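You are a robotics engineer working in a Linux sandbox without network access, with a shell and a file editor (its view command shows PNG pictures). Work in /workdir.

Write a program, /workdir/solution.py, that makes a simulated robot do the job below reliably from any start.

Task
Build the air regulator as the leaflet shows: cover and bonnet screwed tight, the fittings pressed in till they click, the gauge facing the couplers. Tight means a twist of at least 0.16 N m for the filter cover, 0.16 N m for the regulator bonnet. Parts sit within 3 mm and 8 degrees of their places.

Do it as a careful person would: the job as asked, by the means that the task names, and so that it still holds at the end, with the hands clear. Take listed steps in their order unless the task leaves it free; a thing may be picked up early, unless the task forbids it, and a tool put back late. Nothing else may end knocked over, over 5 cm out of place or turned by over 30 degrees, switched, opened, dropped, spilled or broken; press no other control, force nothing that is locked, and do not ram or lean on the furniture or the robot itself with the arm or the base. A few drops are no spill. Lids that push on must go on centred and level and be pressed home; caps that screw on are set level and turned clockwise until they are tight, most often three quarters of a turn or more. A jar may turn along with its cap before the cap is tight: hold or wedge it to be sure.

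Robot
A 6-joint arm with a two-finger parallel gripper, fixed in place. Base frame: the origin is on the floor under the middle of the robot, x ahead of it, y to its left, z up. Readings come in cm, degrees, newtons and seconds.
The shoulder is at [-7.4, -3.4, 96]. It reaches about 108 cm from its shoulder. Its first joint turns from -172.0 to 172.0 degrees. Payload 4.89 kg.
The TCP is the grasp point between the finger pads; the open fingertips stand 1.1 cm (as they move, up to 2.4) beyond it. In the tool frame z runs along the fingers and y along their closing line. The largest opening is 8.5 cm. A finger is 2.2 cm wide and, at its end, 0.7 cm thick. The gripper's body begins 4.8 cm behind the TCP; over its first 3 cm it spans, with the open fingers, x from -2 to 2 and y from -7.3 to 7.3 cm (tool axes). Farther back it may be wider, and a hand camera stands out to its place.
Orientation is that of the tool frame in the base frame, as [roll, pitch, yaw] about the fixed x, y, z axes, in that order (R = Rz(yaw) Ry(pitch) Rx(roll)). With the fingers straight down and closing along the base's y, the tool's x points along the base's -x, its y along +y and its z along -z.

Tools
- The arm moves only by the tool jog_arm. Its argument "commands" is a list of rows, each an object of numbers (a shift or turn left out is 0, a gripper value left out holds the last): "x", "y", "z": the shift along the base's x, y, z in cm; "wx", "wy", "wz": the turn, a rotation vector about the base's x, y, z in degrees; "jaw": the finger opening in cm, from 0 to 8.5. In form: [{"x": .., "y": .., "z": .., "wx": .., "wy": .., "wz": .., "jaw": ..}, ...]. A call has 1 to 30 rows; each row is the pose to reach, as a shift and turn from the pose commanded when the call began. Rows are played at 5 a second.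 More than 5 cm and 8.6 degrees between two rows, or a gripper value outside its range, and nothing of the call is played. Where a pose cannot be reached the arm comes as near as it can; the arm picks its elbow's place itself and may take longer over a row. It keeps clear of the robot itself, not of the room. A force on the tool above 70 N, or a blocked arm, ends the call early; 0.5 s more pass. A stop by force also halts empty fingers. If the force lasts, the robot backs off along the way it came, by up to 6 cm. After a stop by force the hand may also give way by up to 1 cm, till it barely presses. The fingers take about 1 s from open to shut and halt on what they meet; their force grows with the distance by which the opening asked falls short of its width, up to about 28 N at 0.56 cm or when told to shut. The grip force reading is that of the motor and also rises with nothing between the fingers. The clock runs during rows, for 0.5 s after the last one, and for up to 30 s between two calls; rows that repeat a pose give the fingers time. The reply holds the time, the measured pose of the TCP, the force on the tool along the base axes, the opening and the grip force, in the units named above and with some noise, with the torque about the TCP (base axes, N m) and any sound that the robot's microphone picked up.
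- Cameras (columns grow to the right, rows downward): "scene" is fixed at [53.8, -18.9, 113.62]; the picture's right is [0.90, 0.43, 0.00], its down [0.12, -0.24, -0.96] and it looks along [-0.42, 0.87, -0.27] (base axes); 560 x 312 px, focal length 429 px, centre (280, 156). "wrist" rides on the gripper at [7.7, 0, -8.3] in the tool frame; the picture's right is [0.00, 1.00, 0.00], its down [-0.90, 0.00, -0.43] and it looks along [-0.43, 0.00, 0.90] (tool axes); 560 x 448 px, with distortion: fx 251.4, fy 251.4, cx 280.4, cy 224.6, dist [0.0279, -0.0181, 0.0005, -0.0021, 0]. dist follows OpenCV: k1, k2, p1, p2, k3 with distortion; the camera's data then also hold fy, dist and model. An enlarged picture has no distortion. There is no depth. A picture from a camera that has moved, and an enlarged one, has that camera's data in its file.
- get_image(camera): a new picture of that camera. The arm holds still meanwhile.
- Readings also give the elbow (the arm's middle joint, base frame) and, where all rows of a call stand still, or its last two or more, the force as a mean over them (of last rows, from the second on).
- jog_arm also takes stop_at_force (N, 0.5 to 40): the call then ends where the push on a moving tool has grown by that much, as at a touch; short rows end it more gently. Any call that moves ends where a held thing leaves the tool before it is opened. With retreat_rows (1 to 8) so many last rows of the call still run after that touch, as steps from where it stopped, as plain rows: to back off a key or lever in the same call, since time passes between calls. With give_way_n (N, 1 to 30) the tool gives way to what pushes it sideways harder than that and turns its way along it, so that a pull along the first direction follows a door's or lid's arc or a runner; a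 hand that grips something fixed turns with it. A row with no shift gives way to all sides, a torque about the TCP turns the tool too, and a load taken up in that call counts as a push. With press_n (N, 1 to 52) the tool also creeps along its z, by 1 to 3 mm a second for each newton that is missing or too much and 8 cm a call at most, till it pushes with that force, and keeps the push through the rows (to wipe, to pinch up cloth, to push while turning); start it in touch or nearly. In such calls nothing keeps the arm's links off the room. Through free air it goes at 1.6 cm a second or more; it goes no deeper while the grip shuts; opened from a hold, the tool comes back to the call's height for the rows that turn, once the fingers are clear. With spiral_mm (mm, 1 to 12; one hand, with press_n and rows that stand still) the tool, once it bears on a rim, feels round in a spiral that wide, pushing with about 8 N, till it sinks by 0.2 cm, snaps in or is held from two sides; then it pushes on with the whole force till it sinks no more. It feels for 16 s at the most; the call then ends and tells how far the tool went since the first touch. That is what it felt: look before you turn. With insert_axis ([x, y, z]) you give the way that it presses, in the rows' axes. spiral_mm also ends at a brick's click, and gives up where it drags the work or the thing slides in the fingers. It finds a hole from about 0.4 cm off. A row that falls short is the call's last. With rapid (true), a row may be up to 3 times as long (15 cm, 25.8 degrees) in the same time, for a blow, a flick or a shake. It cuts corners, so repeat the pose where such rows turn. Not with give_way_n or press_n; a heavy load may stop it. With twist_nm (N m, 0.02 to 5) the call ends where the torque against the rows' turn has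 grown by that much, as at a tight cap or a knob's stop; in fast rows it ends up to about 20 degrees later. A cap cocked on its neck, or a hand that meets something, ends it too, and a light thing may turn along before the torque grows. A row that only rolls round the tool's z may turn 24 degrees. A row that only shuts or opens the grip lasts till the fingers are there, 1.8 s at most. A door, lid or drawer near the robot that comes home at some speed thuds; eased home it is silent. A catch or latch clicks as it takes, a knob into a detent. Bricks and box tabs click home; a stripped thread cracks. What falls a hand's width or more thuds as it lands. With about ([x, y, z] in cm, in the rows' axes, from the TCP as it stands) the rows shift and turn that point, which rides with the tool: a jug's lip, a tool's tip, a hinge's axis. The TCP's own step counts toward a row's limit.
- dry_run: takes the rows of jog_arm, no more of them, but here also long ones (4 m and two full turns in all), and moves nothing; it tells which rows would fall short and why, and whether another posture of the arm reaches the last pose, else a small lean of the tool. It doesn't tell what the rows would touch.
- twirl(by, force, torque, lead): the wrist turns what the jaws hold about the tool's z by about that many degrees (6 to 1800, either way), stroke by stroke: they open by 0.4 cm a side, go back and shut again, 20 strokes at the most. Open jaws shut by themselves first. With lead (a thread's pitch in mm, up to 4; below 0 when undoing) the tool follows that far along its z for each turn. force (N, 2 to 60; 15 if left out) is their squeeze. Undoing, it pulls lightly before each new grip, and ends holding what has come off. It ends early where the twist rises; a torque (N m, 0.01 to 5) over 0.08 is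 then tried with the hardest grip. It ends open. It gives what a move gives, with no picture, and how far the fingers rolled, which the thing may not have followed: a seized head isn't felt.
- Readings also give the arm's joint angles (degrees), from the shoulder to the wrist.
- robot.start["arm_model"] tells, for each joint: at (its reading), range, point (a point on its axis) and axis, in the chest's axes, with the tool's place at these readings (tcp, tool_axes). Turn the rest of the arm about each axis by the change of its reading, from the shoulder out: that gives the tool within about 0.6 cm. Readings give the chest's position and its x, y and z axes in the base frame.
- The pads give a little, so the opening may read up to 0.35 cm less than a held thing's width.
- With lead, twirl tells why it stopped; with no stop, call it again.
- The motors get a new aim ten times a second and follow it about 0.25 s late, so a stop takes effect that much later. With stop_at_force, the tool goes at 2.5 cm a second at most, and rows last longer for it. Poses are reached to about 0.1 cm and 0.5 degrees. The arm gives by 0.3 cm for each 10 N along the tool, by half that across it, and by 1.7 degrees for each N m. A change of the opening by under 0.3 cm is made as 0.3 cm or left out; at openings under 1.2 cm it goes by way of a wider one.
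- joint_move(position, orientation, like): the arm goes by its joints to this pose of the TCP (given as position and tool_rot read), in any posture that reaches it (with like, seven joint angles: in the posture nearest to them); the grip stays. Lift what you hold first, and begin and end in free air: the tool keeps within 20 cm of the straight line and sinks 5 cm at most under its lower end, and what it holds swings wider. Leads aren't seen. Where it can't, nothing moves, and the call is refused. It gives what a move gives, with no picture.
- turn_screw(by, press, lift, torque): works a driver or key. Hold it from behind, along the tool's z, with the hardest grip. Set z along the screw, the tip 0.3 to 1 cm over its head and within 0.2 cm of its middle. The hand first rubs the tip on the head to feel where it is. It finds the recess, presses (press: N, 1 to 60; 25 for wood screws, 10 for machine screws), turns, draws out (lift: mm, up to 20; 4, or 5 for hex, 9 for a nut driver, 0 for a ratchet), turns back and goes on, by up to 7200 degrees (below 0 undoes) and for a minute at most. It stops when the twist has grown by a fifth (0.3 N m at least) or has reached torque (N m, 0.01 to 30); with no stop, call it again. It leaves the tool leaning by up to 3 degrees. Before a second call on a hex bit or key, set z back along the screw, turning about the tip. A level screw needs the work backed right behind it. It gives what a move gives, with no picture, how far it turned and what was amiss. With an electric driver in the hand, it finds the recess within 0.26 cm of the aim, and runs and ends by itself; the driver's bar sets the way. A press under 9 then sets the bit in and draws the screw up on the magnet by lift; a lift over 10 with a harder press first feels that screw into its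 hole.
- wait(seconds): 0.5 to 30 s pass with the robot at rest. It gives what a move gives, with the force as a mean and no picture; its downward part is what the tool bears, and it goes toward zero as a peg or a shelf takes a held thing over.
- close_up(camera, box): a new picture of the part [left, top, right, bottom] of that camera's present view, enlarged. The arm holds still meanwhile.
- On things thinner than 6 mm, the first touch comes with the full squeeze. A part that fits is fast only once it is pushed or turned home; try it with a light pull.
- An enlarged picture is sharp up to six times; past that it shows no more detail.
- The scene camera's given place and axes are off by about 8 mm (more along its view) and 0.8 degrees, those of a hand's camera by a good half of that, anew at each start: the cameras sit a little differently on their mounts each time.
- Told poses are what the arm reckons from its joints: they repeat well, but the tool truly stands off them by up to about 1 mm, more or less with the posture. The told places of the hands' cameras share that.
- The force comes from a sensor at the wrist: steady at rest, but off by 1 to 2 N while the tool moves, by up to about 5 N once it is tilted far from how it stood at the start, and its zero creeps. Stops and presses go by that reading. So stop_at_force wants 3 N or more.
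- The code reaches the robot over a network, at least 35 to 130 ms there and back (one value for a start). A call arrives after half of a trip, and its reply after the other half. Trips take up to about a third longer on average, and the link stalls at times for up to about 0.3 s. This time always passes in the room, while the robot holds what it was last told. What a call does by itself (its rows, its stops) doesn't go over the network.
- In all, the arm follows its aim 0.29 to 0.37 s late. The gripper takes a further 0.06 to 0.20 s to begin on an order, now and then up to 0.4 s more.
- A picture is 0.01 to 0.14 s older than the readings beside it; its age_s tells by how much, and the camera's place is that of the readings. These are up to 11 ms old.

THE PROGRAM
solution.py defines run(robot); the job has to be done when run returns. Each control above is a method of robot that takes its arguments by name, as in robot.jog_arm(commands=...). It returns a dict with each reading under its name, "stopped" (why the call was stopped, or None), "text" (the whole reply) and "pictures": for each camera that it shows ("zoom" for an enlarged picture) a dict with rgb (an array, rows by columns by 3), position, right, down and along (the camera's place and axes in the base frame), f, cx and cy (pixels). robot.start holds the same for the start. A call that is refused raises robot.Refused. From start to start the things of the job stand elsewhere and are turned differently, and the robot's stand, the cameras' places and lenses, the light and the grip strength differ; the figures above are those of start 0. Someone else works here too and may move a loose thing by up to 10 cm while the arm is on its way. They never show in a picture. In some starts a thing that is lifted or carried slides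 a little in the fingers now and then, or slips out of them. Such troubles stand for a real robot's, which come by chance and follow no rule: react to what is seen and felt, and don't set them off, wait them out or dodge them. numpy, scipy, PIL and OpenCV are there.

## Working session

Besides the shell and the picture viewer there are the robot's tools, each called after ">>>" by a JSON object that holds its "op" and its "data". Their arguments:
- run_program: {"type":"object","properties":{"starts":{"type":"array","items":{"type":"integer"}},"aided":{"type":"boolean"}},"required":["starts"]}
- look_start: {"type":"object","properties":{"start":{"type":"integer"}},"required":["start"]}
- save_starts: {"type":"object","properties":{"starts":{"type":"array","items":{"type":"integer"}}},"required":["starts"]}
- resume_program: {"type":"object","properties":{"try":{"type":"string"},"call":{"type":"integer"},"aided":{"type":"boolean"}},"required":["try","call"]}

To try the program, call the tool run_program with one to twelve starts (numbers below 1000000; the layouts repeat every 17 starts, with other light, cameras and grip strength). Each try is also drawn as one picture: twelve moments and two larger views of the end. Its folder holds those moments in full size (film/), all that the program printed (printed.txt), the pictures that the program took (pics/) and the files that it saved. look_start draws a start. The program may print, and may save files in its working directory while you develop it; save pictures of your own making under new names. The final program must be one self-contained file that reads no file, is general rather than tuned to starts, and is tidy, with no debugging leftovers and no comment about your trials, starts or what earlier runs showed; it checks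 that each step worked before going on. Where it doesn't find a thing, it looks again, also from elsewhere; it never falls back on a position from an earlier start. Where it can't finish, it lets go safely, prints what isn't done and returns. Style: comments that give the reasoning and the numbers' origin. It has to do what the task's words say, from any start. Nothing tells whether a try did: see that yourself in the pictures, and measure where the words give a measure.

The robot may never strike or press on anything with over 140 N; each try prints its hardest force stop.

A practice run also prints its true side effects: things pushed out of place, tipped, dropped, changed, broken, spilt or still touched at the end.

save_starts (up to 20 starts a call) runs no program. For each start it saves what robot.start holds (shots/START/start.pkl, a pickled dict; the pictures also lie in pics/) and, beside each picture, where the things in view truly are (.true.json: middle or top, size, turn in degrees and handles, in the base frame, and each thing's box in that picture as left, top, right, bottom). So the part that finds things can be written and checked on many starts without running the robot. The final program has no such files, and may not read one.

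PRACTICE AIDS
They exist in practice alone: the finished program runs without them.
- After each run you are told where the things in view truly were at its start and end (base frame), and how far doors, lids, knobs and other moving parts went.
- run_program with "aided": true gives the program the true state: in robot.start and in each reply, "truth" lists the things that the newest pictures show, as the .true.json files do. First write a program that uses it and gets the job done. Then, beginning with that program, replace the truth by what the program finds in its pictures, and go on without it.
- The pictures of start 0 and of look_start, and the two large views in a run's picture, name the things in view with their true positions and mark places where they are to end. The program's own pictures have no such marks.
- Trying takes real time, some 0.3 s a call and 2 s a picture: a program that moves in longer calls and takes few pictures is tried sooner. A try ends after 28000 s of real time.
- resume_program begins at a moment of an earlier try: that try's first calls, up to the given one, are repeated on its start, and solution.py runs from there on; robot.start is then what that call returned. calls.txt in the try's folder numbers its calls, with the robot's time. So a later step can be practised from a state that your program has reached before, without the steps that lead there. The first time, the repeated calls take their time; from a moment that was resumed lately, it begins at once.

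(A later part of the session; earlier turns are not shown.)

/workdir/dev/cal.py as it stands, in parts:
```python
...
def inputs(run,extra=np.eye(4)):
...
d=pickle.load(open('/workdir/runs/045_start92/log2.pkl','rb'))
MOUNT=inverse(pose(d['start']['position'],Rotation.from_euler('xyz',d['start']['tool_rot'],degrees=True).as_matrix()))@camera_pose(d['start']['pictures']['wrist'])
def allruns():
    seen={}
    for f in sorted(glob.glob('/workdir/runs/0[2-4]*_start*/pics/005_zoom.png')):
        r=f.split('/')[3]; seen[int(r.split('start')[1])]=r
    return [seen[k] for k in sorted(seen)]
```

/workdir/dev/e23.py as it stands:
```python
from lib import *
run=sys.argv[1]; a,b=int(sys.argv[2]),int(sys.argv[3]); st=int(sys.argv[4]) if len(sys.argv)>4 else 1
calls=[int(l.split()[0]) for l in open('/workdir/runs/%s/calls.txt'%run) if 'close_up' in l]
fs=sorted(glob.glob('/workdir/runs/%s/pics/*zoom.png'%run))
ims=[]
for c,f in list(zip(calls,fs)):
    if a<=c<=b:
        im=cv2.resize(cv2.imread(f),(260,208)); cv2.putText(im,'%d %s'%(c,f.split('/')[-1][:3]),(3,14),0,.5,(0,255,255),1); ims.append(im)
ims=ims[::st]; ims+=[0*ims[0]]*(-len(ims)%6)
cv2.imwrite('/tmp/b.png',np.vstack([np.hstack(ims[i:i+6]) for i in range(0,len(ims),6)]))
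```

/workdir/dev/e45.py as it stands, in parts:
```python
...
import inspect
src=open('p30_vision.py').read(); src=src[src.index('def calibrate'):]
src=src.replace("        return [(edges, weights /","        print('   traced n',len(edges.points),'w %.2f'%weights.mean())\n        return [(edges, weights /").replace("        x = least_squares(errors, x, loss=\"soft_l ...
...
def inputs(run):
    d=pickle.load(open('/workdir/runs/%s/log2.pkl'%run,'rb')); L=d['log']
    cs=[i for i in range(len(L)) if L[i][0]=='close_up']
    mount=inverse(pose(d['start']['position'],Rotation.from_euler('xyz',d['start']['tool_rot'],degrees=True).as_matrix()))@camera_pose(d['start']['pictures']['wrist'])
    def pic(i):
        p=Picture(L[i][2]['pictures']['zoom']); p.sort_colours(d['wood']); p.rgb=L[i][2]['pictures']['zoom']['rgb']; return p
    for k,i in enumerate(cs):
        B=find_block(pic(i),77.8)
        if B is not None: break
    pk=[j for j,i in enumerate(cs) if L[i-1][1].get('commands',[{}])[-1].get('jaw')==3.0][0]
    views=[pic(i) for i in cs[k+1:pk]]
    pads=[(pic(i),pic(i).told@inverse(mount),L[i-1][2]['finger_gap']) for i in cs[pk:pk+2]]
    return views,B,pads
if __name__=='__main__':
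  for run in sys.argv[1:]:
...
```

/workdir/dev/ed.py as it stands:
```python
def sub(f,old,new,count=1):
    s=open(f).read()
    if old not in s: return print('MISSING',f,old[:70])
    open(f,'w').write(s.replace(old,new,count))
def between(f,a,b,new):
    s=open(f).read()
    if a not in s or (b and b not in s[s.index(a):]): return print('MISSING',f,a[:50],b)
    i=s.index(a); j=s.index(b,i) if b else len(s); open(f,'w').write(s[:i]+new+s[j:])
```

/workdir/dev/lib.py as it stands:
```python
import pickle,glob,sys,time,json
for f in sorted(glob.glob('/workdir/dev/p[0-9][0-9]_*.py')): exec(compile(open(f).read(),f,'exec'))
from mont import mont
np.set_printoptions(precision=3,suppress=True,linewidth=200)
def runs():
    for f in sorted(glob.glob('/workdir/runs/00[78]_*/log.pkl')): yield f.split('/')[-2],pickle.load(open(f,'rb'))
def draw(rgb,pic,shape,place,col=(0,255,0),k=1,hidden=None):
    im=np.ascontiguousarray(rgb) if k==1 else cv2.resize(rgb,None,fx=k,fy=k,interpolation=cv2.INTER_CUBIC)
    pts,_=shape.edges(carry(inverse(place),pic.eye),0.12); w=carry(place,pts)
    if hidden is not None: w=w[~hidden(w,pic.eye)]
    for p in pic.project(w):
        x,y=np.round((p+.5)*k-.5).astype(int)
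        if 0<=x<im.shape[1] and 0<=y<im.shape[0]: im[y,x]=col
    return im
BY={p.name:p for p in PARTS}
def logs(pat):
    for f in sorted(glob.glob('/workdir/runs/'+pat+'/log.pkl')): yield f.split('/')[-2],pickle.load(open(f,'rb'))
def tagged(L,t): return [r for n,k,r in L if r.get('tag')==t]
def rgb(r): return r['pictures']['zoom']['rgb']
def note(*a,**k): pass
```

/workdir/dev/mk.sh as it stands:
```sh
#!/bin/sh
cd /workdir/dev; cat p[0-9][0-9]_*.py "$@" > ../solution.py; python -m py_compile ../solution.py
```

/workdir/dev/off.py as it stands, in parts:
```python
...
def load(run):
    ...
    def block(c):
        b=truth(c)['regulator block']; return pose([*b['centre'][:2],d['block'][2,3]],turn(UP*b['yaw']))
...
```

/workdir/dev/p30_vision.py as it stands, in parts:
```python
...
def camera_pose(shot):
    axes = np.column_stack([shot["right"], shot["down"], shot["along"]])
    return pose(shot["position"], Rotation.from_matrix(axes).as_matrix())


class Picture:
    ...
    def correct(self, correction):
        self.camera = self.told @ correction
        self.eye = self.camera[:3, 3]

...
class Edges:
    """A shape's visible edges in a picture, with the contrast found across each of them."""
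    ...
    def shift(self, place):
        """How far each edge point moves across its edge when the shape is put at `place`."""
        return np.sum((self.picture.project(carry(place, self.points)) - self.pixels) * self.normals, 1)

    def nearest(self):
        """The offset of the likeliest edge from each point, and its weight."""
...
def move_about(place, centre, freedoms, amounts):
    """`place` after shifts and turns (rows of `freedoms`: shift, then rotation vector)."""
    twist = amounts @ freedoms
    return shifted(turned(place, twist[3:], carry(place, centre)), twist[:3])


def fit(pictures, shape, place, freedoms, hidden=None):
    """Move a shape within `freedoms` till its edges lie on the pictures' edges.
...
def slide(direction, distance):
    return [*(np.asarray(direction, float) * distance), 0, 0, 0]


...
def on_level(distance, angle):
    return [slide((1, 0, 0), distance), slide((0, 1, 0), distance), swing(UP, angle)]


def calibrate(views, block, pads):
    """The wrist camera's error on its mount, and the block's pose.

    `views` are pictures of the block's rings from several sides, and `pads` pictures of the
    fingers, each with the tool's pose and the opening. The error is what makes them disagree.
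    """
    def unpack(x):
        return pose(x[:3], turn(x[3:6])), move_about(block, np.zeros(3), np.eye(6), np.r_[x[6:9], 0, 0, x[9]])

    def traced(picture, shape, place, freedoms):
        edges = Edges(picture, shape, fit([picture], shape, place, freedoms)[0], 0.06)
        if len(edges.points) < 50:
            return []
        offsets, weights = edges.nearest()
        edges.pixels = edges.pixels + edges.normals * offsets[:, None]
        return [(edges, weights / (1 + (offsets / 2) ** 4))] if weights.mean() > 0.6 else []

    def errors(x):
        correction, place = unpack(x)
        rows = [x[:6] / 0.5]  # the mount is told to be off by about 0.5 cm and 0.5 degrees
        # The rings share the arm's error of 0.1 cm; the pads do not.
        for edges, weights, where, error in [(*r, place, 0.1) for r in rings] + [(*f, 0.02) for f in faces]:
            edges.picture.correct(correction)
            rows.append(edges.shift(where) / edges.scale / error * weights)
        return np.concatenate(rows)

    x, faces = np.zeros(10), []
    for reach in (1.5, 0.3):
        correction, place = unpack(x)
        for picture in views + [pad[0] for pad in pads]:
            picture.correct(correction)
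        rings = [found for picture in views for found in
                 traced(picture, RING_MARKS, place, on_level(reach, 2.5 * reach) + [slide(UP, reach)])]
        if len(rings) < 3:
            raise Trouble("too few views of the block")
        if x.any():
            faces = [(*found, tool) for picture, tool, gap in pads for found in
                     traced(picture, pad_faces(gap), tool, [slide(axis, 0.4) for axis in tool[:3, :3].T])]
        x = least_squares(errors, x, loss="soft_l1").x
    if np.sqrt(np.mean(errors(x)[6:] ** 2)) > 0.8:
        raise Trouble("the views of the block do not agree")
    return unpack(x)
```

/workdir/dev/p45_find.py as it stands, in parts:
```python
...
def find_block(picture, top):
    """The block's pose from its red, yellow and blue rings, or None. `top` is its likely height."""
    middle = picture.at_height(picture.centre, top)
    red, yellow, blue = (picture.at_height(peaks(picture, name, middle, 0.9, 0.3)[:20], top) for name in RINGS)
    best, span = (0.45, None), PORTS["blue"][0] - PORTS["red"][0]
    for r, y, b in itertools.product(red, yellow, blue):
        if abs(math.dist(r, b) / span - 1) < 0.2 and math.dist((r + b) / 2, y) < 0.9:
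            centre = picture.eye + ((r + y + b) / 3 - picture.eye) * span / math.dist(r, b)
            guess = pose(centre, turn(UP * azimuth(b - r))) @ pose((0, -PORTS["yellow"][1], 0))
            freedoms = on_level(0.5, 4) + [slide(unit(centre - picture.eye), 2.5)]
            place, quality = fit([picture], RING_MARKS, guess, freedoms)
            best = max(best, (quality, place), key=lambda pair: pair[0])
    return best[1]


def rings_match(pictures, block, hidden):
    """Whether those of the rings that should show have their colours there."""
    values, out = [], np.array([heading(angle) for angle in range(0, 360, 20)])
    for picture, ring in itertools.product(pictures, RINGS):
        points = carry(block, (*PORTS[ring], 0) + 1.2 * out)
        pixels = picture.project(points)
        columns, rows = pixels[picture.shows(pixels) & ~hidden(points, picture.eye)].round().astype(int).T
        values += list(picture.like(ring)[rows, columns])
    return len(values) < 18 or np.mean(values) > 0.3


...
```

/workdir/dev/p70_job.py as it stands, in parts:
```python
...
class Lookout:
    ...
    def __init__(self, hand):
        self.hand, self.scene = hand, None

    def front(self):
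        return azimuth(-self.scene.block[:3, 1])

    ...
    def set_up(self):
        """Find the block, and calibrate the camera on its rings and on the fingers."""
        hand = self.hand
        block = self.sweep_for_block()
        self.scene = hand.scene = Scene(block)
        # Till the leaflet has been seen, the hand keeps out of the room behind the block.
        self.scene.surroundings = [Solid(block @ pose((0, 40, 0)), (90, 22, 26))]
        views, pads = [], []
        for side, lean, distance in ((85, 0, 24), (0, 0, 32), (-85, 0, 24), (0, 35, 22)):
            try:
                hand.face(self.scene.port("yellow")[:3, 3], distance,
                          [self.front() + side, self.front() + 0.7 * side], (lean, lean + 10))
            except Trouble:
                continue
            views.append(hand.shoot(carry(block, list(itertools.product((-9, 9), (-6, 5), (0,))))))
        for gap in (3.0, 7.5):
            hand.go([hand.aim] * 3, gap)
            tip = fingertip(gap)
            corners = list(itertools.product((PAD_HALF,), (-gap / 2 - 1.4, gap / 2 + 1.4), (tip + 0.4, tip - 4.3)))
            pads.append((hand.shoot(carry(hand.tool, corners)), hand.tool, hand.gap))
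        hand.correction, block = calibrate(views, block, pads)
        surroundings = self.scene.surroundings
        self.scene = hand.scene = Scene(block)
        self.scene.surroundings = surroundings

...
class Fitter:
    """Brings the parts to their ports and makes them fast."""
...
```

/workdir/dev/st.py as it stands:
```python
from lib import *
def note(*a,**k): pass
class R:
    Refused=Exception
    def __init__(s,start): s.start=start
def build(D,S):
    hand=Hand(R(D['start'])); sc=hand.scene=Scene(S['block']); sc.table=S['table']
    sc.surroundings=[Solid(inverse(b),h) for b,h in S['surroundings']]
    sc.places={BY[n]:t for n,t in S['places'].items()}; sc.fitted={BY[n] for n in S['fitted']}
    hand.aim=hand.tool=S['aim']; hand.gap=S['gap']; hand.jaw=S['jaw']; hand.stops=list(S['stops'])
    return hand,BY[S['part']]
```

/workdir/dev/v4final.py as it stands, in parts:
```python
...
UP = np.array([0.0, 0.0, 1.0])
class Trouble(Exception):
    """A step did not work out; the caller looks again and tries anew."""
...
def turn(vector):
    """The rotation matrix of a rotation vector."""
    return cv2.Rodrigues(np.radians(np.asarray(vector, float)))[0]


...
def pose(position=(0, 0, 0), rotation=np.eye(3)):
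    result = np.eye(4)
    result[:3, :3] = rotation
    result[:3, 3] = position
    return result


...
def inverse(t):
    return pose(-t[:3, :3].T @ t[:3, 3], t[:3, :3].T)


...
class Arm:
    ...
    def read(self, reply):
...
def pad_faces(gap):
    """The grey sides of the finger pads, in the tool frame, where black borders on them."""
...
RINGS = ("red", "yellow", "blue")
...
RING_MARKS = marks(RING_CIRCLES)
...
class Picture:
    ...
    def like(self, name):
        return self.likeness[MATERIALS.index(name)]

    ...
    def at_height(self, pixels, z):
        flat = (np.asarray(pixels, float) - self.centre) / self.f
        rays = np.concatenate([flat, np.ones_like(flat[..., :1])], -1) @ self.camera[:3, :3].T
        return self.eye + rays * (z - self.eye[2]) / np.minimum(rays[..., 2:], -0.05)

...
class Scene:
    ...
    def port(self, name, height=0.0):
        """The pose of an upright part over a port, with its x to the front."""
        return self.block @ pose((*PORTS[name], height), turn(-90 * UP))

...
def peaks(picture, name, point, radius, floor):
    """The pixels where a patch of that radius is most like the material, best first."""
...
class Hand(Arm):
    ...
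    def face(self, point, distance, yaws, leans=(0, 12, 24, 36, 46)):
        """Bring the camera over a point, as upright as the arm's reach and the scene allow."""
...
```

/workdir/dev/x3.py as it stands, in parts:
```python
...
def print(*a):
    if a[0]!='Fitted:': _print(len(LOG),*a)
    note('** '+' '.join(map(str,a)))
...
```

```bash
cd /workdir/dev; cp p30_vision.py /tmp/p30_old.py; cat > /tmp/e.py <<'EOF'
from ed import *
s=open('p30_vision.py').read(); i=s.index('\n\ndef calibrate'); cal=s[i:]
open('p30_vision.py','w').write(s[:i])
new='''

def calibrate(views, block, pads):
    """The wrist camera's error on its mount, and the block's pose.

    `views` are pictures of the block's rings from several sides, the last one with a leaning
    hand, and `pads` pictures of the fingers, each with the tool's pose and the opening. The
    error is what makes them disagree.
    """
    def unpack(x):
        return pose(x[:3], turn(x[3:6])), move_about(block, np.zeros(3), np.eye(6), np.r_[x[6:9], 0, 0, x[9]])

    def traced(picture, shape, place, freedoms):
        edges = Edges(picture, shape, fit([picture], shape, place, freedoms)[0], 0.06)
        if len(edges.points) < 50:
            return []
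        offsets, weights = edges.nearest()
        edges.pixels = edges.pixels + edges.normals * offsets[:, None]
        return [(edges, weights / (1 + (offsets / 2) ** 4))] if weights.mean() > 0.75 else []

    def errors(x):
        correction, place = unpack(x)
        rows = [x[:6] / 0.5]  # the mount is told to be off by about 0.5 cm and 0.5 degrees
        # The rings share the arm's error of 0.1 cm; the pads do not.
        for edges, weights, where, error in [(*r, place, 0.1) for r in rings] + [(*f, 0.02) for f in faces]:
            edges.picture.correct(correction)
            rows.append(edges.shift(where) / edges.scale / error * weights)
        return np.concatenate(rows)

    # At first the views can disagree by more than a ring's width, so each finds the rings by their colours.
    x, faces, starts = np.zeros(10), [], [find_block(picture, block[2, 3]) for picture in views]
    for last in (False, True):
        rings = [found for picture, start in zip(views, starts) if start is not None for found in
                 traced(picture, RING_MARKS, start, on_level(0.3, 1) + [slide(UP, 0.3)])]
        # With a plumb hand, a camera that sits higher looks just like a block that stands lower.
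        if len(rings) < 3 or rings[-1][0].picture is not views[-1]:
            raise Trouble("too few views of the block")
        if last:
            faces = [(*found, tool) for picture, tool, gap in pads for found in
                     traced(picture, pad_faces(gap), tool, [slide(axis, 0.4) for axis in tool[:3, :3].T])]
        x = least_squares(errors, x, loss="soft_l1").x
        correction, place = unpack(x)
        starts = [place] * len(views)
        for picture in views + [pad[0] for pad in pads]:
            picture.correct(correction)
    if np.sqrt(np.mean(errors(x)[6:] ** 2)) > 0.8:
        raise Trouble("the views of the block do not agree")
    return correction, place
'''
sub('p45_find.py','''    return best[1]


def rings_match''','''    return best[1]
'''+new+'''

def rings_match''')
EOF
PYTHONPATH=. python /tmp/e.py; tail -5 p30_vision.py; cat >> cal.py <<'EOF'
src=open('p45_find.py').read(); src=src[src.index('def calibrate'):src.index('def rings_match')]
W=[]
src=src.replace("        return [(edges, weights /","        W.append(round(float(weights.mean()),2))\n        return [(edges, weights /").replace("    return correction, place","    W.append('rms %.2f'%np.sqrt(np.mean(errors(x)[6:] ** 2)))\n    return correction, place")
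exec(src)
def one(run,extra=np.eye(4)):
    global MOUNT
    f='/workdir/runs/%s/log2.pkl'%run; has=os.path.exists(f)
    if has:
        d=pickle.load(open(f,'rb'))
        MOUNT=inverse(pose(d['start']['position'],Rotation.from_euler('xyz',d['start']['tool_rot'],degrees=True).as_matrix()))@camera_pose(d['start']['pictures']['wrist'])
    W.clear()
    try:
        v,B,pads=inputs(run,extra); C,B=calibrate(v,B,pads if has else [])
        C=extra@C
        return '%s n%d z %.2f corr %s %s'%(run,len(v),B[2,3],np.round(C[:3,3],2),W)
    except Exception as e: return '%s FAIL %r %s'%(run,e,W)
if __name__=='__main__':
    rs=allruns()[int(sys.argv[1])::2]
    rng=np.random.default_rng(int(sys.argv[1])); s=float(sys.argv[2])
    for r in rs: print(one(r,pose(rng.normal(0,s,3)*(0.6,0.6,1),turn(rng.normal(0,s*.6,3)))),flush=True)
EOF
export OMP_NUM_THREADS=1 OPENBLAS_NUM_THREADS=1; (python cal.py 0 0 > /tmp/c0 2>&1 & python cal.py 1 0 > /tmp/c1 2>&1; wait); cat /tmp/c0 /tmp/c1 | sed 's/1\.0, /1 /g; s/_start/_/'
```

```text
    return [*np.cross(np.radians(vector), lever), *vector]


def on_level(distance, angle):
    return [slide((1, 0, 0), distance), slide((0, 1, 0), distance), swing(UP, angle)]
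042_1 n4 z 76.74 corr [-0.04  0.34  0.1 ] [1 1 1 1 1 1 1 1 1 1 'rms 0.33']
039_3 n4 z 76.85 corr [-0.14  0.7   0.1 ] [1 1 1 1 1 1 1 1 1 1 'rms 0.30']
039_5 n4 z 76.72 corr [-0.01 -0.1  -0.06] [1 1 1 1 1 1 1 1 1 1 'rms 0.28']
040_7 n4 z 76.76 corr [0.55 0.03 0.3 ] [1 1 1 1 1 1 1 1 1 1 'rms 0.40']
042_9 n4 z 76.81 corr [-0.03  0.01  0.29] [1 1 1 1 1 1 1 1 1 1 'rms 0.33']
040_11 n4 z 76.85 corr [0.21 0.25 1.08] [1 1 1 1 1 1 1 1 1 1 'rms 0.36']
042_13 n4 z 76.82 corr [-0.    0.24  0.25] [1 1 1 1 1 1 1 1 1 1 'rms 0.34']
043_15 n4 z 76.85 corr [-0.28  0.46  0.43] [1 1 1 1 1 1 1 1 1 1 'rms 0.30']
024_30 n4 z 76.83 corr [-0.17 -0.1  -0.22] [1 1 1 1 1 1 1 1 1 'rms 0.38']
025_33 n4 z 76.84 corr [ 0.01 -0.03 -0.86] [1 1 1 1 1 1 1 1 1 1 'rms 0.29']
025_35 n4 z 76.72 corr [ 0.05 -0.22 -0.4 ] [1 1 1 1 1 1 1 1 1 1 'rms 0.28']
025_37 n4 z 76.75 corr [0.25 0.01 0.8 ] [1 1 1 1 1 1 1 1 1 'rms 0.24']
025_39 n4 z 76.82 corr [ 0.35 -0.29 -0.48] [1 1 1 1 1 1 1 1 1 1 'rms 0.41']
025_41 n4 z 76.80 corr [-0.11  0.2  -0.35] [1 1 1 1 1 1 1 1 1 1 'rms 0.32']
026_43 n4 z 76.79 corr [ 0.06 -0.26 -0.05] [1 1 1 1 1 1 1 1 1 1 'rms 0.31']
026_45 FAIL Trouble('too few views of the block') [1 1 1.0]
026_47 n4 z 76.80 corr [-0.16  0.14 -0.14] [1 1 1 1 1 1 1 1 1 'rms 0.34']
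029_49 n4 z 76.79 corr [-0.07 -0.77  0.37] [1 1 1 1 1 1 1 1 'rms 0.22']
032_51 n4 z 76.75 corr [-0.16  0.24  0.65] [1 1 1 1 1 1 1 1 1 1 'rms 0.18']
033_53 n4 z 76.87 corr [-0.68  0.04  0.18] [1 1 1 1 1 1 1 1 1 1 'rms 0.27']
033_55 n4 z 76.86 corr [ 0.13 -0.24 -0.84] [1 0.99, 1 1 1 0.99, 1 1 1 1 'rms 0.33']
033_57 n4 z 76.82 corr [ 0.28  0.25 -0.3 ] [1 1 1 1 1 1 1 1 1 1 'rms 0.49']
030_59 n4 z 76.83 corr [-0.27 -0.03 -0.06] [1 1 1 1 1 1 1 1 'rms 0.20']
035_61 n4 z 76.80 corr [ 0.35  0.25 -1.01] [1 1 1 1 1 1 1 1 'rms 0.23']
035_63 n4 z 76.89 corr [-0.65 -0.25  0.18] [1 1 1 1 1 1 1 1 'rms 0.17']
035_65 n4 z 76.77 corr [ 0.04 -0.11 -0.32] [1 1 1 1 1 1 1 1 'rms 0.17']
035_67 n4 z 76.84 corr [ 0.04 -0.2  -0.47] [1 1 1 1 1 1 1 1 'rms 0.21']
035_69 n4 z 76.81 corr [ 0.17  0.44 -0.13] [1 1 1 1 1 1 1 1 'rms 0.15']
035_71 n4 z 76.80 corr [ 0.24  0.1  -1.12] [1 1 1 1 1 1 1 1 'rms 0.24']
037_73 n4 z 76.72 corr [-0.21  0.32 -0.31] [1 1 1 1 1 1 1 1 'rms 0.13']
037_75 n4 z 76.79 corr [ 0.52 -0.37 -0.53] [1 0.94, 1 1 1 0.94, 1 1 'rms 0.27']
037_77 n4 z 76.75 corr [-0.33 -0.64  0.01] [1 0.99, 1 1 1 1 1 1 'rms 0.26']
037_79 n4 z 76.78 corr [0.14 0.53 1.01] [1 1 1 1 1 1 1 1 'rms 0.14']
037_81 n4 z 76.70 corr [-0.2  -0.01  0.6 ] [1 1 1 1 1 1 1 1 'rms 0.14']
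037_83 n4 z 76.81 corr [-0.21 -0.18  0.09] [1 1 1 1 1 1 1 1 'rms 0.14']
039_85 n4 z 76.86 corr [-0.42  0.1  -0.5 ] [1 1 1 1 1 1 1 1 1 1 'rms 0.31']
038_87 n4 z 76.71 corr [-0.75  0.29  0.92] [1 1 1 1 1 1 1 1 'rms 0.21']
044_89 n4 z 76.86 corr [-0.02  0.2   1.47] [1 0.94, 0.99, 1 1 0.95, 0.99, 1 'rms 0.27']
044_91 n4 z 76.85 corr [-0.08  0.56 -0.41] [1 1 1 1 1 1 1 1 'rms 0.23']
044_93 n4 z 76.77 corr [ 0.33 -0.09 -0.01] [1 1 1 1 1 1 1 1 'rms 0.21']
044_95 n4 z 76.74 corr [-0.01  0.22 -0.43] [1 1 1 1 1 1 1 1 'rms 0.16']
044_97 n4 z 76.78 corr [ 0.08  0.04 -0.11] [1 1 1 1 1 1 1 1 'rms 0.22']
044_99 n4 z 76.81 corr [ 0.53 -0.26 -1.01] [1 1 1 1 1 1 1 1 'rms 0.18']
039_2 n4 z 76.83 corr [ 0.06  0.14 -0.27] [1 0.99, 1 1 1 0.99, 1 1 1 1 'rms 0.35']
039_4 n4 z 76.84 corr [-0.12  0.45  0.92] [1 1 1 1 1 1 1 1 1 'rms 0.29']
040_6 n4 z 76.80 corr [-0.35  0.3   0.37] [1 1 1 1 1 1 1 1 1 1 'rms 0.29']
042_8 FAIL Trouble('too few views of the block') [1 1 1.0]
042_10 n4 z 76.84 corr [ 0.21  0.63 -0.43] [1 1 1 1 1 1 1 1 1 'rms 0.25']
040_12 n4 z 76.80 corr [-0.24  0.53 -0.37] [1 1 1 1 1 1 1 1 1 1 'rms 0.37']
043_14 n4 z 76.82 corr [ 0.09 -0.15 -0.77] [1 1 1 1 1 1 1 1 1 1 'rms 0.22']
043_16 n4 z 76.81 corr [ 0.41  0.4  -0.9 ] [1 1 1 1 1 1 1 1 1 1 'rms 0.28']
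027_32 n4 z 76.86 corr [ 0.02 -0.66 -0.07] [1 1 1 1 1 1 1 1 1 1 'rms 0.42']
024_34 n4 z 76.82 corr [-0.44  0.09  0.6 ] [1 0.99, 1 1 1 0.99, 1 1 1 1 'rms 0.35']
025_36 n4 z 76.77 corr [ 0.24 -0.16 -0.65] [1 1 1 1 1 1 1 1 1 1 'rms 0.25']
024_38 n4 z 76.79 corr [-0.45  0.22  0.25] [1 1 1 1 1 1 1 1 1 1 'rms 0.31']
025_40 n4 z 76.81 corr [-0.04  0.25  0.42] [1 1 1 1 1 1 1 1 1 'rms 0.27']
028_42 n4 z 76.80 corr [-0.31  0.03 -0.35] [1 0.98, 1 1 1 0.99, 1 1 1 1 'rms 0.35']
028_44 FAIL Trouble('too few views of the block') [1 1 1.0]
026_46 n4 z 76.84 corr [ 0.05  0.18 -0.12] [1 1 1 1 1 1 1 1 1 1 'rms 0.30']
026_48 n4 z 76.86 corr [-0.27 -0.53  0.56] [1 1 1 1 1 1 1 1 1 0.88, 'rms 0.43']
033_50 n4 z 76.81 corr [-0.1   0.21  0.23] [1 1 1 1 1 1 1 1 1 1 'rms 0.38']
030_52 FAIL Trouble('too few views of the block') [1 1 1.0]
031_54 n4 z 76.82 corr [-0.72 -0.03  0.07] [1 1 1 1 1 1 1 1 1 1 'rms 0.27']
030_56 n4 z 76.80 corr [ 0.05  0.24 -0.85] [1 1 1 1 1 1 1 1 'rms 0.25']
030_58 n4 z 76.78 corr [-0.49  0.33 -0.12] [1 1 1 1 1 1 1 1 'rms 0.24']
034_60 FAIL Trouble('too few views of the block') [1 1 1.0]
036_62 n4 z 76.87 corr [0.27 0.14 0.11] [1 0.99, 1 1 1 1 1 1 1 1 'rms 0.39']
035_64 FAIL Trouble('too few views of the block') [1 1 1.0]
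035_66 n4 z 76.77 corr [ 0.16 -0.07  0.06] [1 1 1 1 1 1 1 1 'rms 0.17']
035_68 n4 z 76.77 corr [0.41 0.68 0.43] [1 1 1 1 1 1 1 1 'rms 0.23']
035_70 n4 z 76.81 corr [0.32 0.08 0.94] [1 1 1 1 1 1 1 'rms 0.24']
037_72 n4 z 76.75 corr [-0.06 -0.11  0.05] [1 1 1 1 1 1 1 'rms 0.20']
037_74 n4 z 76.83 corr [-0.19  0.09  0.55] [1 1 1 1 1 1 1 1 'rms 0.25']
037_76 n4 z 76.77 corr [-0.69  0.24 -0.24] [1 1 1 1 1 1 1 1 'rms 0.18']
037_78 n4 z 76.83 corr [ 0.35  0.03 -0.04] [1 1 1 1 1 1 1 1 'rms 0.22']
037_80 n4 z 76.75 corr [-0.58  0.09  0.74] [1 1 1 1 1 1 1 1 'rms 0.23']
037_82 n4 z 76.83 corr [0.08 0.45 0.14] [1 1 1 1 1 1 1 1 'rms 0.20']
038_84 n4 z 76.71 corr [ 0.05 -0.29 -0.03] [1 1 1 1 1 1 1 1 'rms 0.18']
038_86 n4 z 76.74 corr [ 0.39 -0.33  0.02] [1 1 1 1 1 1 1 1 'rms 0.23']
038_88 n4 z 76.78 corr [-0.44 -0.3  -0.5 ] [1 1 1 1 1 1 1 1 'rms 0.18']
044_90 n4 z 76.80 corr [-0.49  0.44 -0.19] [1 1 1 1 1 1 1 1 'rms 0.25']
046_92 n4 z 76.77 corr [ 0.02 -0.06 -1.43] [1 1 1 1 1 1 1 1 1 1 'rms 0.24']
044_94 n4 z 76.81 corr [ 0.2  -0.11 -0.02] [1 1 1 1 1 1 1 1 'rms 0.24']
044_96 n4 z 76.76 corr [-0.53  0.24 -0.01] [1 0.98, 1 1 1 0.99, 1 1 'rms 0.27']
044_98 n4 z 76.75 corr [ 0.    0.44 -0.57] [1 1 1 1 1 1 1 1 'rms 0.25']
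044_100 n4 z 76.78 corr [-0.02 -0.06  0.06] [1 1 1 1 1 1 1 1 'rms 0.24']
```

```bash
cd /workdir/dev; cat > e46.py <<'EOF'
__name__='x'
exec(open('cal.py').read())
ims=[]
for r in '026_start45 042_start8 028_start44 030_start52 034_start60 035_start64'.split():
    v,B,pads=inputs(r)
    for i,p in enumerate(v):
        if find_block(p,B[2,3]) is None:
            print(r,i,[round(float(p.like(n).max()),2) for n in RINGS],[len(peaks(p,n,p.at_height(p.centre,B[2,3]),.9,.3)) for n in RINGS])
            l=np.dstack([p.like('red'),p.like('yellow'),p.like('blue')])
            ims.append(np.vstack([cv2.resize(p.rgb,(280,224)),cv2.resize((l*255).astype(np.uint8),(280,224))]))
cv2.imwrite('/tmp/a.png',np.hstack(ims)[...,::-1])
EOF
python e46.py
```

```text
026_start45 3 [1.0, 1.0, 1.0] [1, 2, 1]
042_start8 3 [1.0, 1.0, 1.0] [2, 1, 2]
028_start44 3 [1.0, 1.0, 1.0] [1, 1, 2]
030_start52 3 [1.0, 1.0, 1.0] [1, 2, 2]
034_start60 3 [1.0, 1.0, 1.0] [1, 1, 1]
035_start64 3 [1.0, 1.0, 1.0] [1, 1, 1]
```

View /tmp/a.png

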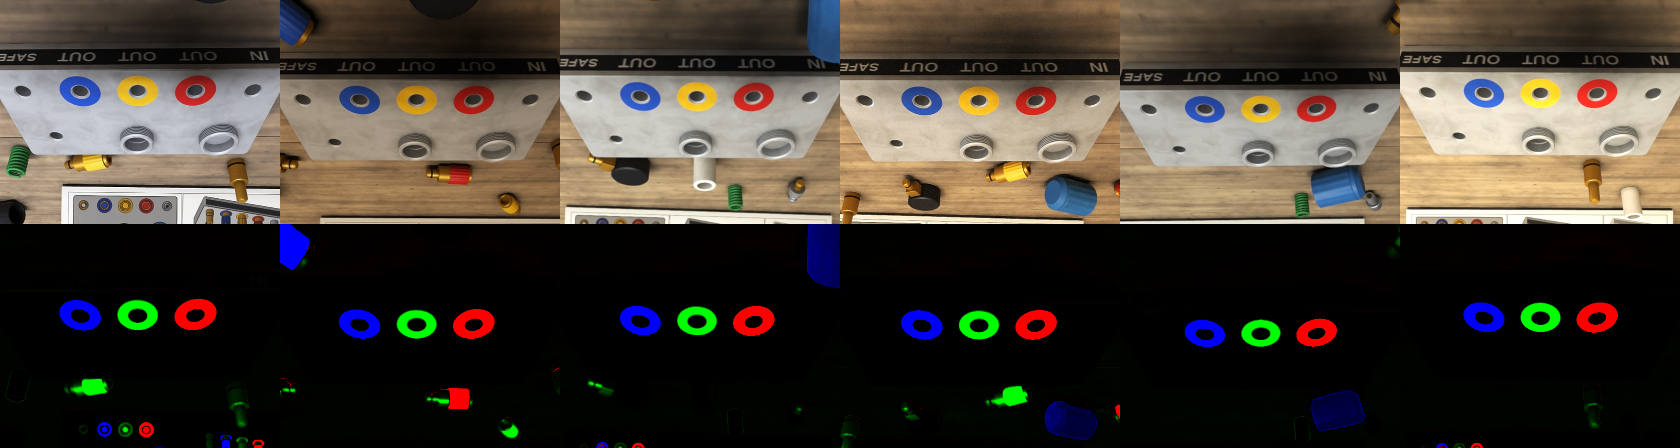

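```bash
cd /workdir/dev; cat > /tmp/e.py <<'EOF'
from ed import *
sub('p45_find.py','''    red, yellow, blue = (picture.at_height(peaks(picture, name, middle, 0.9, 0.3)[:20], top) for name in RINGS)
''','''    # A blur as wide as a ring's mean radius puts its peak in its middle, also when it is seen aslant.
    red, yellow, blue = (picture.at_height(peaks(picture, name, middle, 1.1, 0.2)[:20], top) for name in RINGS)
''')
EOF
PYTHONPATH=. python /tmp/e.py
export OMP_NUM_THREADS=1 OPENBLAS_NUM_THREADS=1
for s in 0 1.0; do (python cal.py 0 $s > /tmp/c0 2>&1 & python cal.py 1 $s > /tmp/c1 2>&1; wait); cat /tmp/c0 /tmp/c1 > /tmp/call_$s; echo "sigma $s: $(wc -l < /tmp/call_$s) runs"; grep FAIL /tmp/call_$s; grep -v FAIL /tmp/call_$s | sort -k4 -n | sed -n '1,3p'; grep -v FAIL /tmp/call_$s | sort -k4 -n | tail -3; done
```

```text
sigma 0: 86 runs
037_start81 n4 z 76.70 corr [-0.2  -0.01  0.6 ] [1.0, 1.0, 1.0, 1.0, 1.0, 1.0, 1.0, 1.0, 'rms 0.14']
038_start84 n4 z 76.71 corr [ 0.05 -0.29 -0.03] [1.0, 1.0, 1.0, 1.0, 1.0, 1.0, 1.0, 1.0, 'rms 0.18']
038_start87 n4 z 76.71 corr [-0.75  0.29  0.92] [1.0, 1.0, 1.0, 1.0, 1.0, 1.0, 1.0, 1.0, 'rms 0.21']
036_start62 n4 z 76.87 corr [0.27 0.14 0.11] [1.0, 0.98, 1.0, 1.0, 1.0, 1.0, 1.0, 1.0, 1.0, 1.0, 'rms 0.39']
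026_start45 n4 z 76.88 corr [ 0.3  -0.56  0.62] [1.0, 1.0, 1.0, 1.0, 1.0, 1.0, 1.0, 1.0, 1.0, 1.0, 'rms 0.29']
035_start63 n4 z 76.89 corr [-0.65 -0.25  0.18] [1.0, 1.0, 1.0, 1.0, 1.0, 1.0, 1.0, 1.0, 'rms 0.17']
sigma 1.0: 86 runs
037_start81 n4 z 76.70 corr [-0.2  -0.01  0.6 ] [1.0, 1.0, 1.0, 1.0, 1.0, 1.0, 1.0, 1.0, 'rms 0.15']
038_start87 n4 z 76.71 corr [-0.75  0.3   0.92] [1.0, 1.0, 1.0, 1.0, 1.0, 1.0, 1.0, 1.0, 'rms 0.21']
025_start35 n4 z 76.72 corr [ 0.05 -0.22 -0.4 ] [1.0, 1.0, 1.0, 1.0, 1.0, 1.0, 1.0, 1.0, 1.0, 1.0, 'rms 0.28']
044_start89 n4 z 76.87 corr [-0.02  0.2   1.47] [1.0, 0.95, 0.99, 1.0, 1.0, 0.96, 0.99, 1.0, 'rms 0.27']
026_start45 n4 z 76.88 corr [ 0.3  -0.56  0.62] [1.0, 1.0, 1.0, 1.0, 1.0, 1.0, 1.0, 1.0, 1.0, 1.0, 'rms 0.28']
035_start63 n4 z 76.89 corr [-0.65 -0.25  0.18] [1.0, 1.0, 1.0, 1.0, 1.0, 1.0, 1.0, 1.0, 'rms 0.17']
```

```bash
cd /workdir/dev; cat > /tmp/e.py <<'EOF'
from ed import *
sub('p70_job.py','''        self.hand, self.scene = hand, None

    def front''','''        self.hand, self.scene = hand, None
        self.slants = itertools.cycle((0, 30, -30))  # each new calibration takes its slanted view from elsewhere

    def front''')
sub('p70_job.py','''        for side, lean, distance in ((85, 0, 24), (0, 0, 32), (-85, 0, 24), (0, 35, 22)):
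            try:
                hand.face(self.scene.port("yellow")[:3, 3], distance,
                          [self.front() + side, self.front() + 0.7 * side], (lean, lean + 10))
            except Trouble:
                continue
''','''        for side, lean, distance in ((85, 0, 24), (0, 0, 32), (-85, 0, 24), (next(self.slants), 35, 22)):
            try:
                hand.face(self.scene.port("yellow")[:3, 3], distance,
                          [self.front() + side, self.front() + 0.7 * side], (lean, lean + 10))
            except Trouble:
                if lean:  # a plumb view can be done without, but not this one
                    raise
                continue
''')
EOF
PYTHONPATH=. python /tmp/e.py
export OMP_NUM_THREADS=1 OPENBLAS_NUM_THREADS=1
for s in 2.0; do (python cal.py 0 $s > /tmp/c0 2>&1 & python cal.py 1 $s > /tmp/c1 2>&1; wait); cat /tmp/c0 /tmp/c1 > /tmp/call_$s; echo "sigma $s: $(wc -l < /tmp/call_$s) runs"; grep FAIL /tmp/call_$s; grep -v FAIL /tmp/call_$s | sort -k4 -n | sed -n '1,2p'; grep -v FAIL /tmp/call_$s | sort -k4 -n | tail -2; done
cat > x10.py <<'EOF'

# fault injection: the first calibration(s) fail
_cal=calibrate; NC=[0]
def calibrate(views,block,pads):
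    NC[0]+=1; r=_cal(views,block,pads); _print('cal',NC[0],len(views),np.round(r[0][:3,3],2),np.round(r[1][:3,3],2))
    if NC[0]<3: raise Trouble('inject')
    return r
class Halt(Exception): pass
def _inst(self,part): raise Halt()
Fitter.install=_inst
traceback.format_exc=lambda: 'halt'
EOF
./mk.sh x3.py x10.py
```

```text
sigma 2.0: 86 runs
025_start39 FAIL Trouble('too few views of the block') [1.0, 1.0, 1.0]
038_start87 FAIL Trouble('too few views of the block') [0.95, 1.0, 0.98]
035_start68 FAIL Trouble('too few views of the block') [1.0, 1.0, 1.0]
037_start81 n4 z 76.70 corr [-0.2  -0.01  0.6 ] [1.0, 1.0, 1.0, 1.0, 1.0, 1.0, 1.0, 1.0, 'rms 0.15']
025_start35 n4 z 76.72 corr [ 0.05 -0.22 -0.4 ] [1.0, 1.0, 1.0, 1.0, 1.0, 1.0, 1.0, 1.0, 1.0, 1.0, 'rms 0.28']
026_start45 n4 z 76.88 corr [ 0.3  -0.56  0.62] [1.0, 1.0, 1.0, 1.0, 1.0, 1.0, 1.0, 1.0, 1.0, 1.0, 'rms 0.29']
035_start63 n4 z 76.89 corr [-0.65 -0.26  0.18] [1.0, 1.0, 1.0, 1.0, 1.0, 1.0, 1.0, 1.0, 'rms 0.17']
```

>>> {"op": "run_program", "data": {"starts": [92,8,15], "aided": true}}

```text
start 92: the program ran to its end; ended at 101 s after 60 calls; force stops 0; side effects: none; picture: runs/048_start92/film.png
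truly, at the start (base frame, cm): filter element middle [75.8, 27.8, 76.0], turned -136.0 degrees; valve plunger middle [46.4, 36.2, 76.5], turned -175.0 degrees; coil spring middle [64.1, 25.1, 75.5], turned 5.0 degrees; hose nipple middle [69.0, 33.9, 74.9], turned -162.0 degrees; red coupler middle [75.7, 47.9, 75.1], turned -163.0 degrees; yellow coupler middle [64.5, 40.1, 75.1], turned -117.0 degrees; blue coupler middle [69.2, 16.4, 75.1], turned -5.0 degrees; safety valve middle [44.0, 19.8, 74.9], turned 144.0 degrees; pressure gauge middle [64.4, 5.7, 75.1], turned -123.0 degrees; filter cover middle [73.6, 41.1, 76.1], turned -42.0 degrees; regulator bonnet middle [74.1, 8.8, 75.9], turned 7.0 degrees; cylinder liner middle [59.5, -37.5, 76.5], turned -90.0 degrees; wooden stand middle [54.0, 2.5, 75.1], turned -90.0 degrees; valve plate middle [62.0, -48.0, 74.5], turned -93.0 degrees
truly, at the end (base frame, cm): filter element middle [75.8, 27.8, 76.0], turned -136.0 degrees; valve plunger middle [46.4, 36.2, 76.5], turned -175.0 degrees; coil spring middle [64.1, 25.1, 75.5], turned 5.0 degrees; hose nipple middle [69.0, 33.9, 74.9], turned -162.0 degrees; red coupler middle [75.7, 47.9, 75.1], turned -163.0 degrees; yellow coupler middle [64.5, 40.1, 75.1], turned -117.0 degrees; blue coupler middle [69.2, 16.4, 75.1], turned -5.0 degrees; safety valve middle [44.0, 19.8, 74.9], turned 144.0 degrees; pressure gauge middle [64.4, 5.7, 75.1], turned -123.0 degrees; filter cover middle [73.6, 41.1, 76.1], turned -42.0 degrees; regulator bonnet middle [74.1, 8.8, 75.9], turned 7.0 degrees; wooden stand middle [54.0, 2.5, 75.1], turned -90.0 degrees
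cal 1 4 [ 0.03 -0.07 -1.43] [56.   24.92 76.78]
16 Trouble: inject
cal 2 4 [ 0.04 -0.07 -1.44] [55.99 24.9  76.76]
32 Trouble: inject
cal 3 4 [ 0.03 -0.07 -1.45] [56.   24.9  76.74]
halt
cpu 16 calls 60

start 8: the program ran to its end; ended at 85 s after 54 calls; force stops 0; side effects: none; picture: runs/048_start8/film.png
truly, at the start (base frame, cm): filter element middle [20.7, 75.7, 76.0], turned -17.0 degrees; valve plunger middle [26.2, 68.4, 76.5], turned -56.0 degrees; coil spring middle [57.4, 38.7, 75.5], turned -168.0 degrees; hose nipple middle [26.8, 75.4, 74.9], turned -130.0 degrees; red coupler middle [37.6, 63.8, 75.1], turned -50.0 degrees; yellow coupler middle [37.2, 77.3, 75.1], turned 80.0 degrees; blue coupler middle [32.3, 41.2, 75.1], turned -93.0 degrees; safety valve middle [49.9, 48.3, 74.9], turned -48.0 degrees; pressure gauge middle [22.6, 47.7, 75.1], turned 65.0 degrees; filter cover middle [0.0, 63.1, 76.1], turned 42.0 degrees; regulator bonnet middle [57.7, 50.0, 75.9], turned -160.0 degrees; regulator block middle [32.5, 53.7, 75.9], turned -45.0 degrees; wooden stand middle [15.2, 68.2, 75.1], turned -45.0 degrees
truly, at the end (base frame, cm): filter element middle [20.7, 75.7, 76.0], turned -17.0 degrees; valve plunger middle [26.2, 68.4, 76.5], turned -56.0 degrees; coil spring middle [57.4, 38.7, 75.5], turned -168.0 degrees; hose nipple middle [26.8, 75.4, 74.9], turned -130.0 degrees; red coupler middle [37.6, 63.8, 75.1], turned -50.0 degrees; yellow coupler middle [37.2, 77.3, 75.1], turned 80.0 degrees; blue coupler middle [32.3, 41.2, 75.1], turned -93.0 degrees; safety valve middle [49.9, 48.3, 74.9], turned -48.0 degrees; pressure gauge middle [22.6, 47.7, 75.1], turned 65.0 degrees; filter cover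 middle [0.0, 63.1, 76.1], turned 42.0 degrees; regulator bonnet middle [57.7, 50.0, 75.9], turned -160.0 degrees; wooden stand middle [47.0, 36.4, 75.1], turned -45.0 degrees
cal 1 4 [ 0.04 -0.36 -0.05] [32.44 53.75 76.82]
14 Trouble: inject
cal 2 4 [ 0.05 -0.35 -0.04] [32.45 53.74 76.8 ]
28 Trouble: inject
cal 3 4 [-0.04 -0.37 -0.  ] [32.43 53.78 76.79]
halt
cpu 16 calls 54

start 15: the program ran to its end; ended at 84 s after 54 calls; force stops 0; side effects: none; picture: runs/048_start15/film.png
truly, at the start (base frame, cm): filter element middle [48.0, 83.1, 76.0], turned -54.0 degrees; valve plunger middle [61.7, 53.2, 76.5], turned 146.0 degrees; coil spring middle [72.3, 56.4, 75.5], turned -2.0 degrees; hose nipple middle [8.6, 79.7, 74.9], turned -93.0 degrees; red coupler middle [35.5, 87.5, 75.1], turned 16.0 degrees; yellow coupler middle [37.0, 51.2, 75.1], turned 55.0 degrees; blue coupler middle [60.7, 62.0, 75.1], turned -15.0 degrees; safety valve middle [40.8, 79.5, 74.9], turned 81.0 degrees; pressure gauge middle [54.5, 68.7, 75.1], turned -135.0 degrees; filter cover middle [3.8, 82.3, 76.1], turned -104.0 degrees; regulator bonnet middle [71.9, 45.9, 75.9], turned 137.0 degrees; wooden stand middle [54.1, 50.6, 75.1], turned -45.0 degrees
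truly, at the end (base frame, cm): filter element middle [48.0, 83.1, 76.0], turned -54.0 degrees; valve plunger middle [61.7, 53.2, 76.5], turned 146.0 degrees; coil spring middle [72.3, 56.4, 75.5], turned -2.0 degrees; hose nipple middle [8.6, 79.7, 74.9], turned -93.0 degrees; red coupler middle [35.5, 87.5, 75.1], turned 16.0 degrees; yellow coupler middle [37.0, 51.2, 75.1], turned 55.0 degrees; blue coupler middle [60.7, 62.0, 75.1], turned -15.0 degrees; safety valve middle [40.8, 79.5, 74.9], turned 81.0 degrees; pressure gauge middle [54.5, 68.7, 75.1], turned -135.0 degrees; filter cover middle [3.8, 82.3, 76.1], turned -104.0 degrees; regulator bonnet middle [71.9, 45.9, 75.9], turned 137.0 degrees; wooden stand middle [54.1, 50.6, 75.1], turned -45.0 degrees
cal 1 4 [-0.28  0.47  0.45] [39.55 67.76 76.87]
14 Trouble: inject
cal 2 4 [-0.28  0.48  0.46] [39.55 67.77 76.81]
28 Trouble: inject
cal 3 4 [-0.29  0.47  0.46] [39.55 67.77 76.87]
halt
cpu 15 calls 54
```

```bash
cd /workdir/dev; python e23.py 044_start91 108 150; cp /tmp/b.png /tmp/b1.png; python e23.py 044_start96 298 345; python - <<'EOF'
import cv2,numpy as np
cv2.imwrite('/tmp/b.png',np.vstack([cv2.imread('/tmp/b1.png'),np.full((8,1560,3),255,np.uint8),cv2.imread('/tmp/b.png')]))
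EOF
```

```text
(no output)
```

View /tmp/b.png

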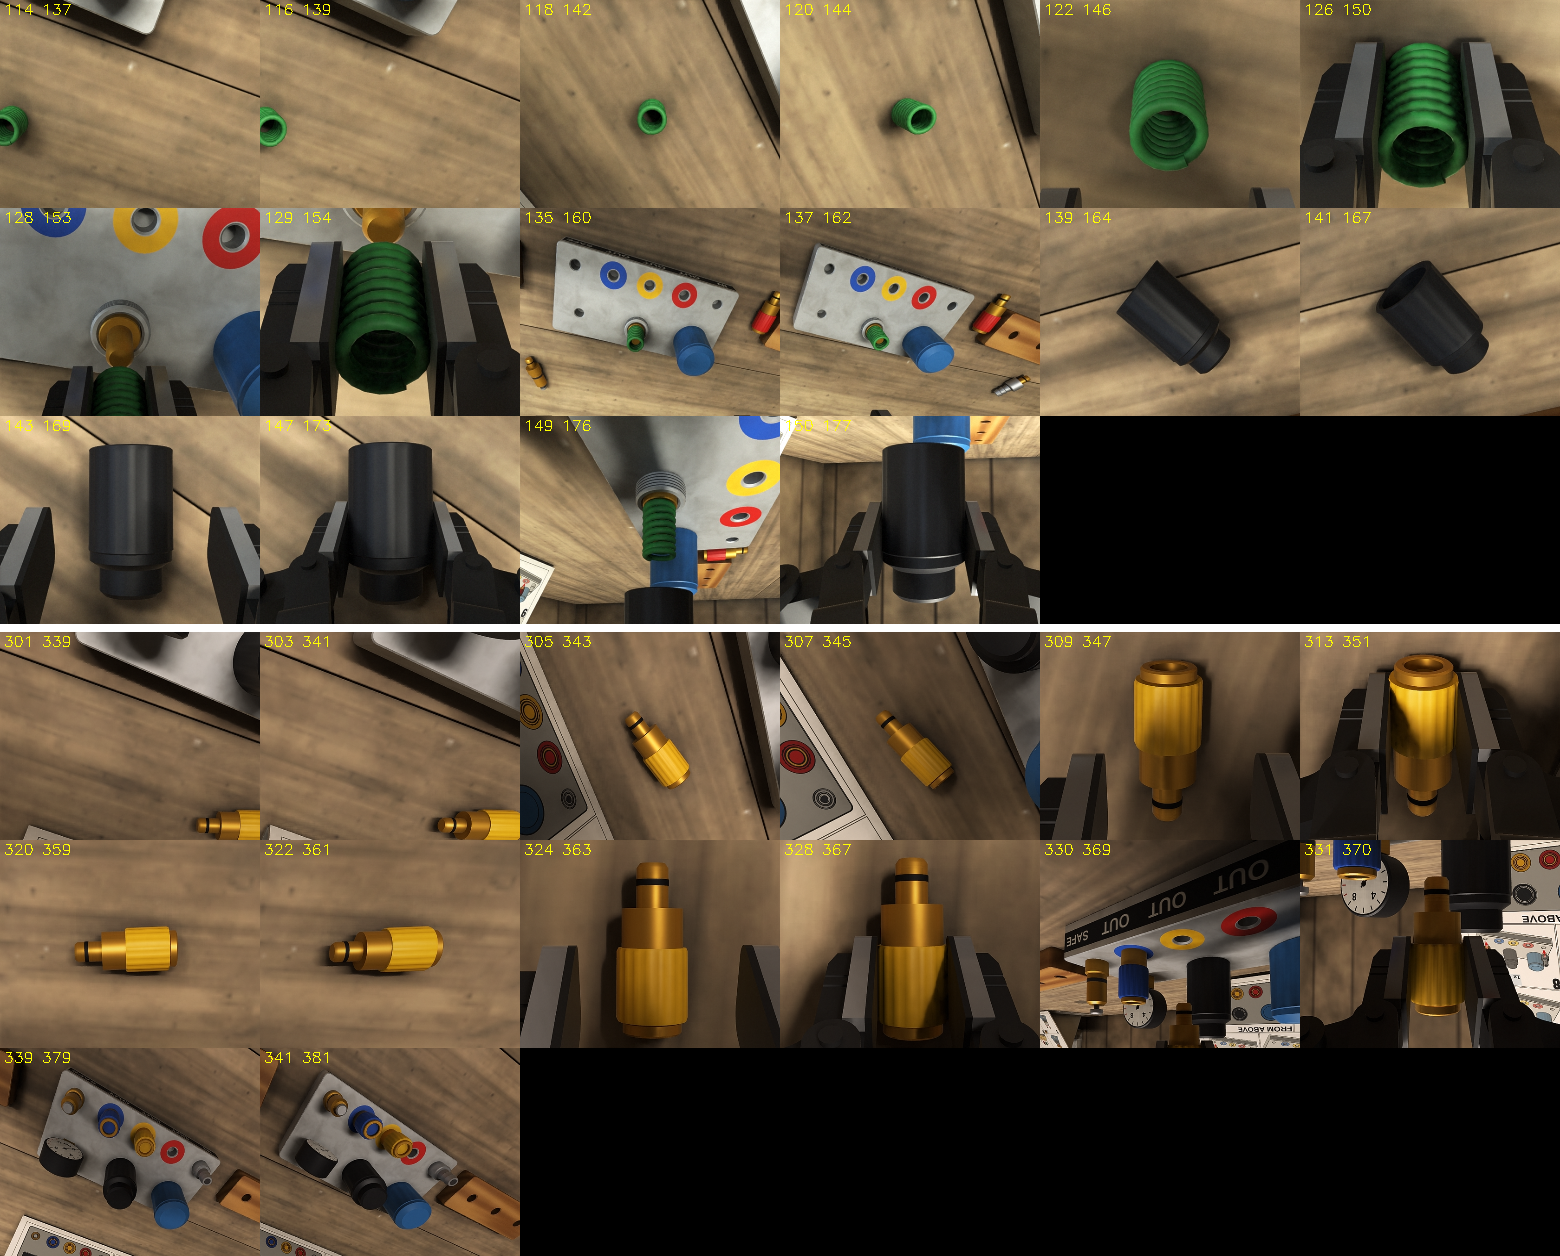

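```bash
cd /workdir/dev; python final.py; cp ../solution.py v5final.py; awk 'length>120{print FILENAME": "FNR": "length}' ../solution.py; grep -c "note(" ../solution.py
```

```text
unused local edges eye
unused local edges spacing
never read: ['run']
undefined: set()
2305 lines
0
```

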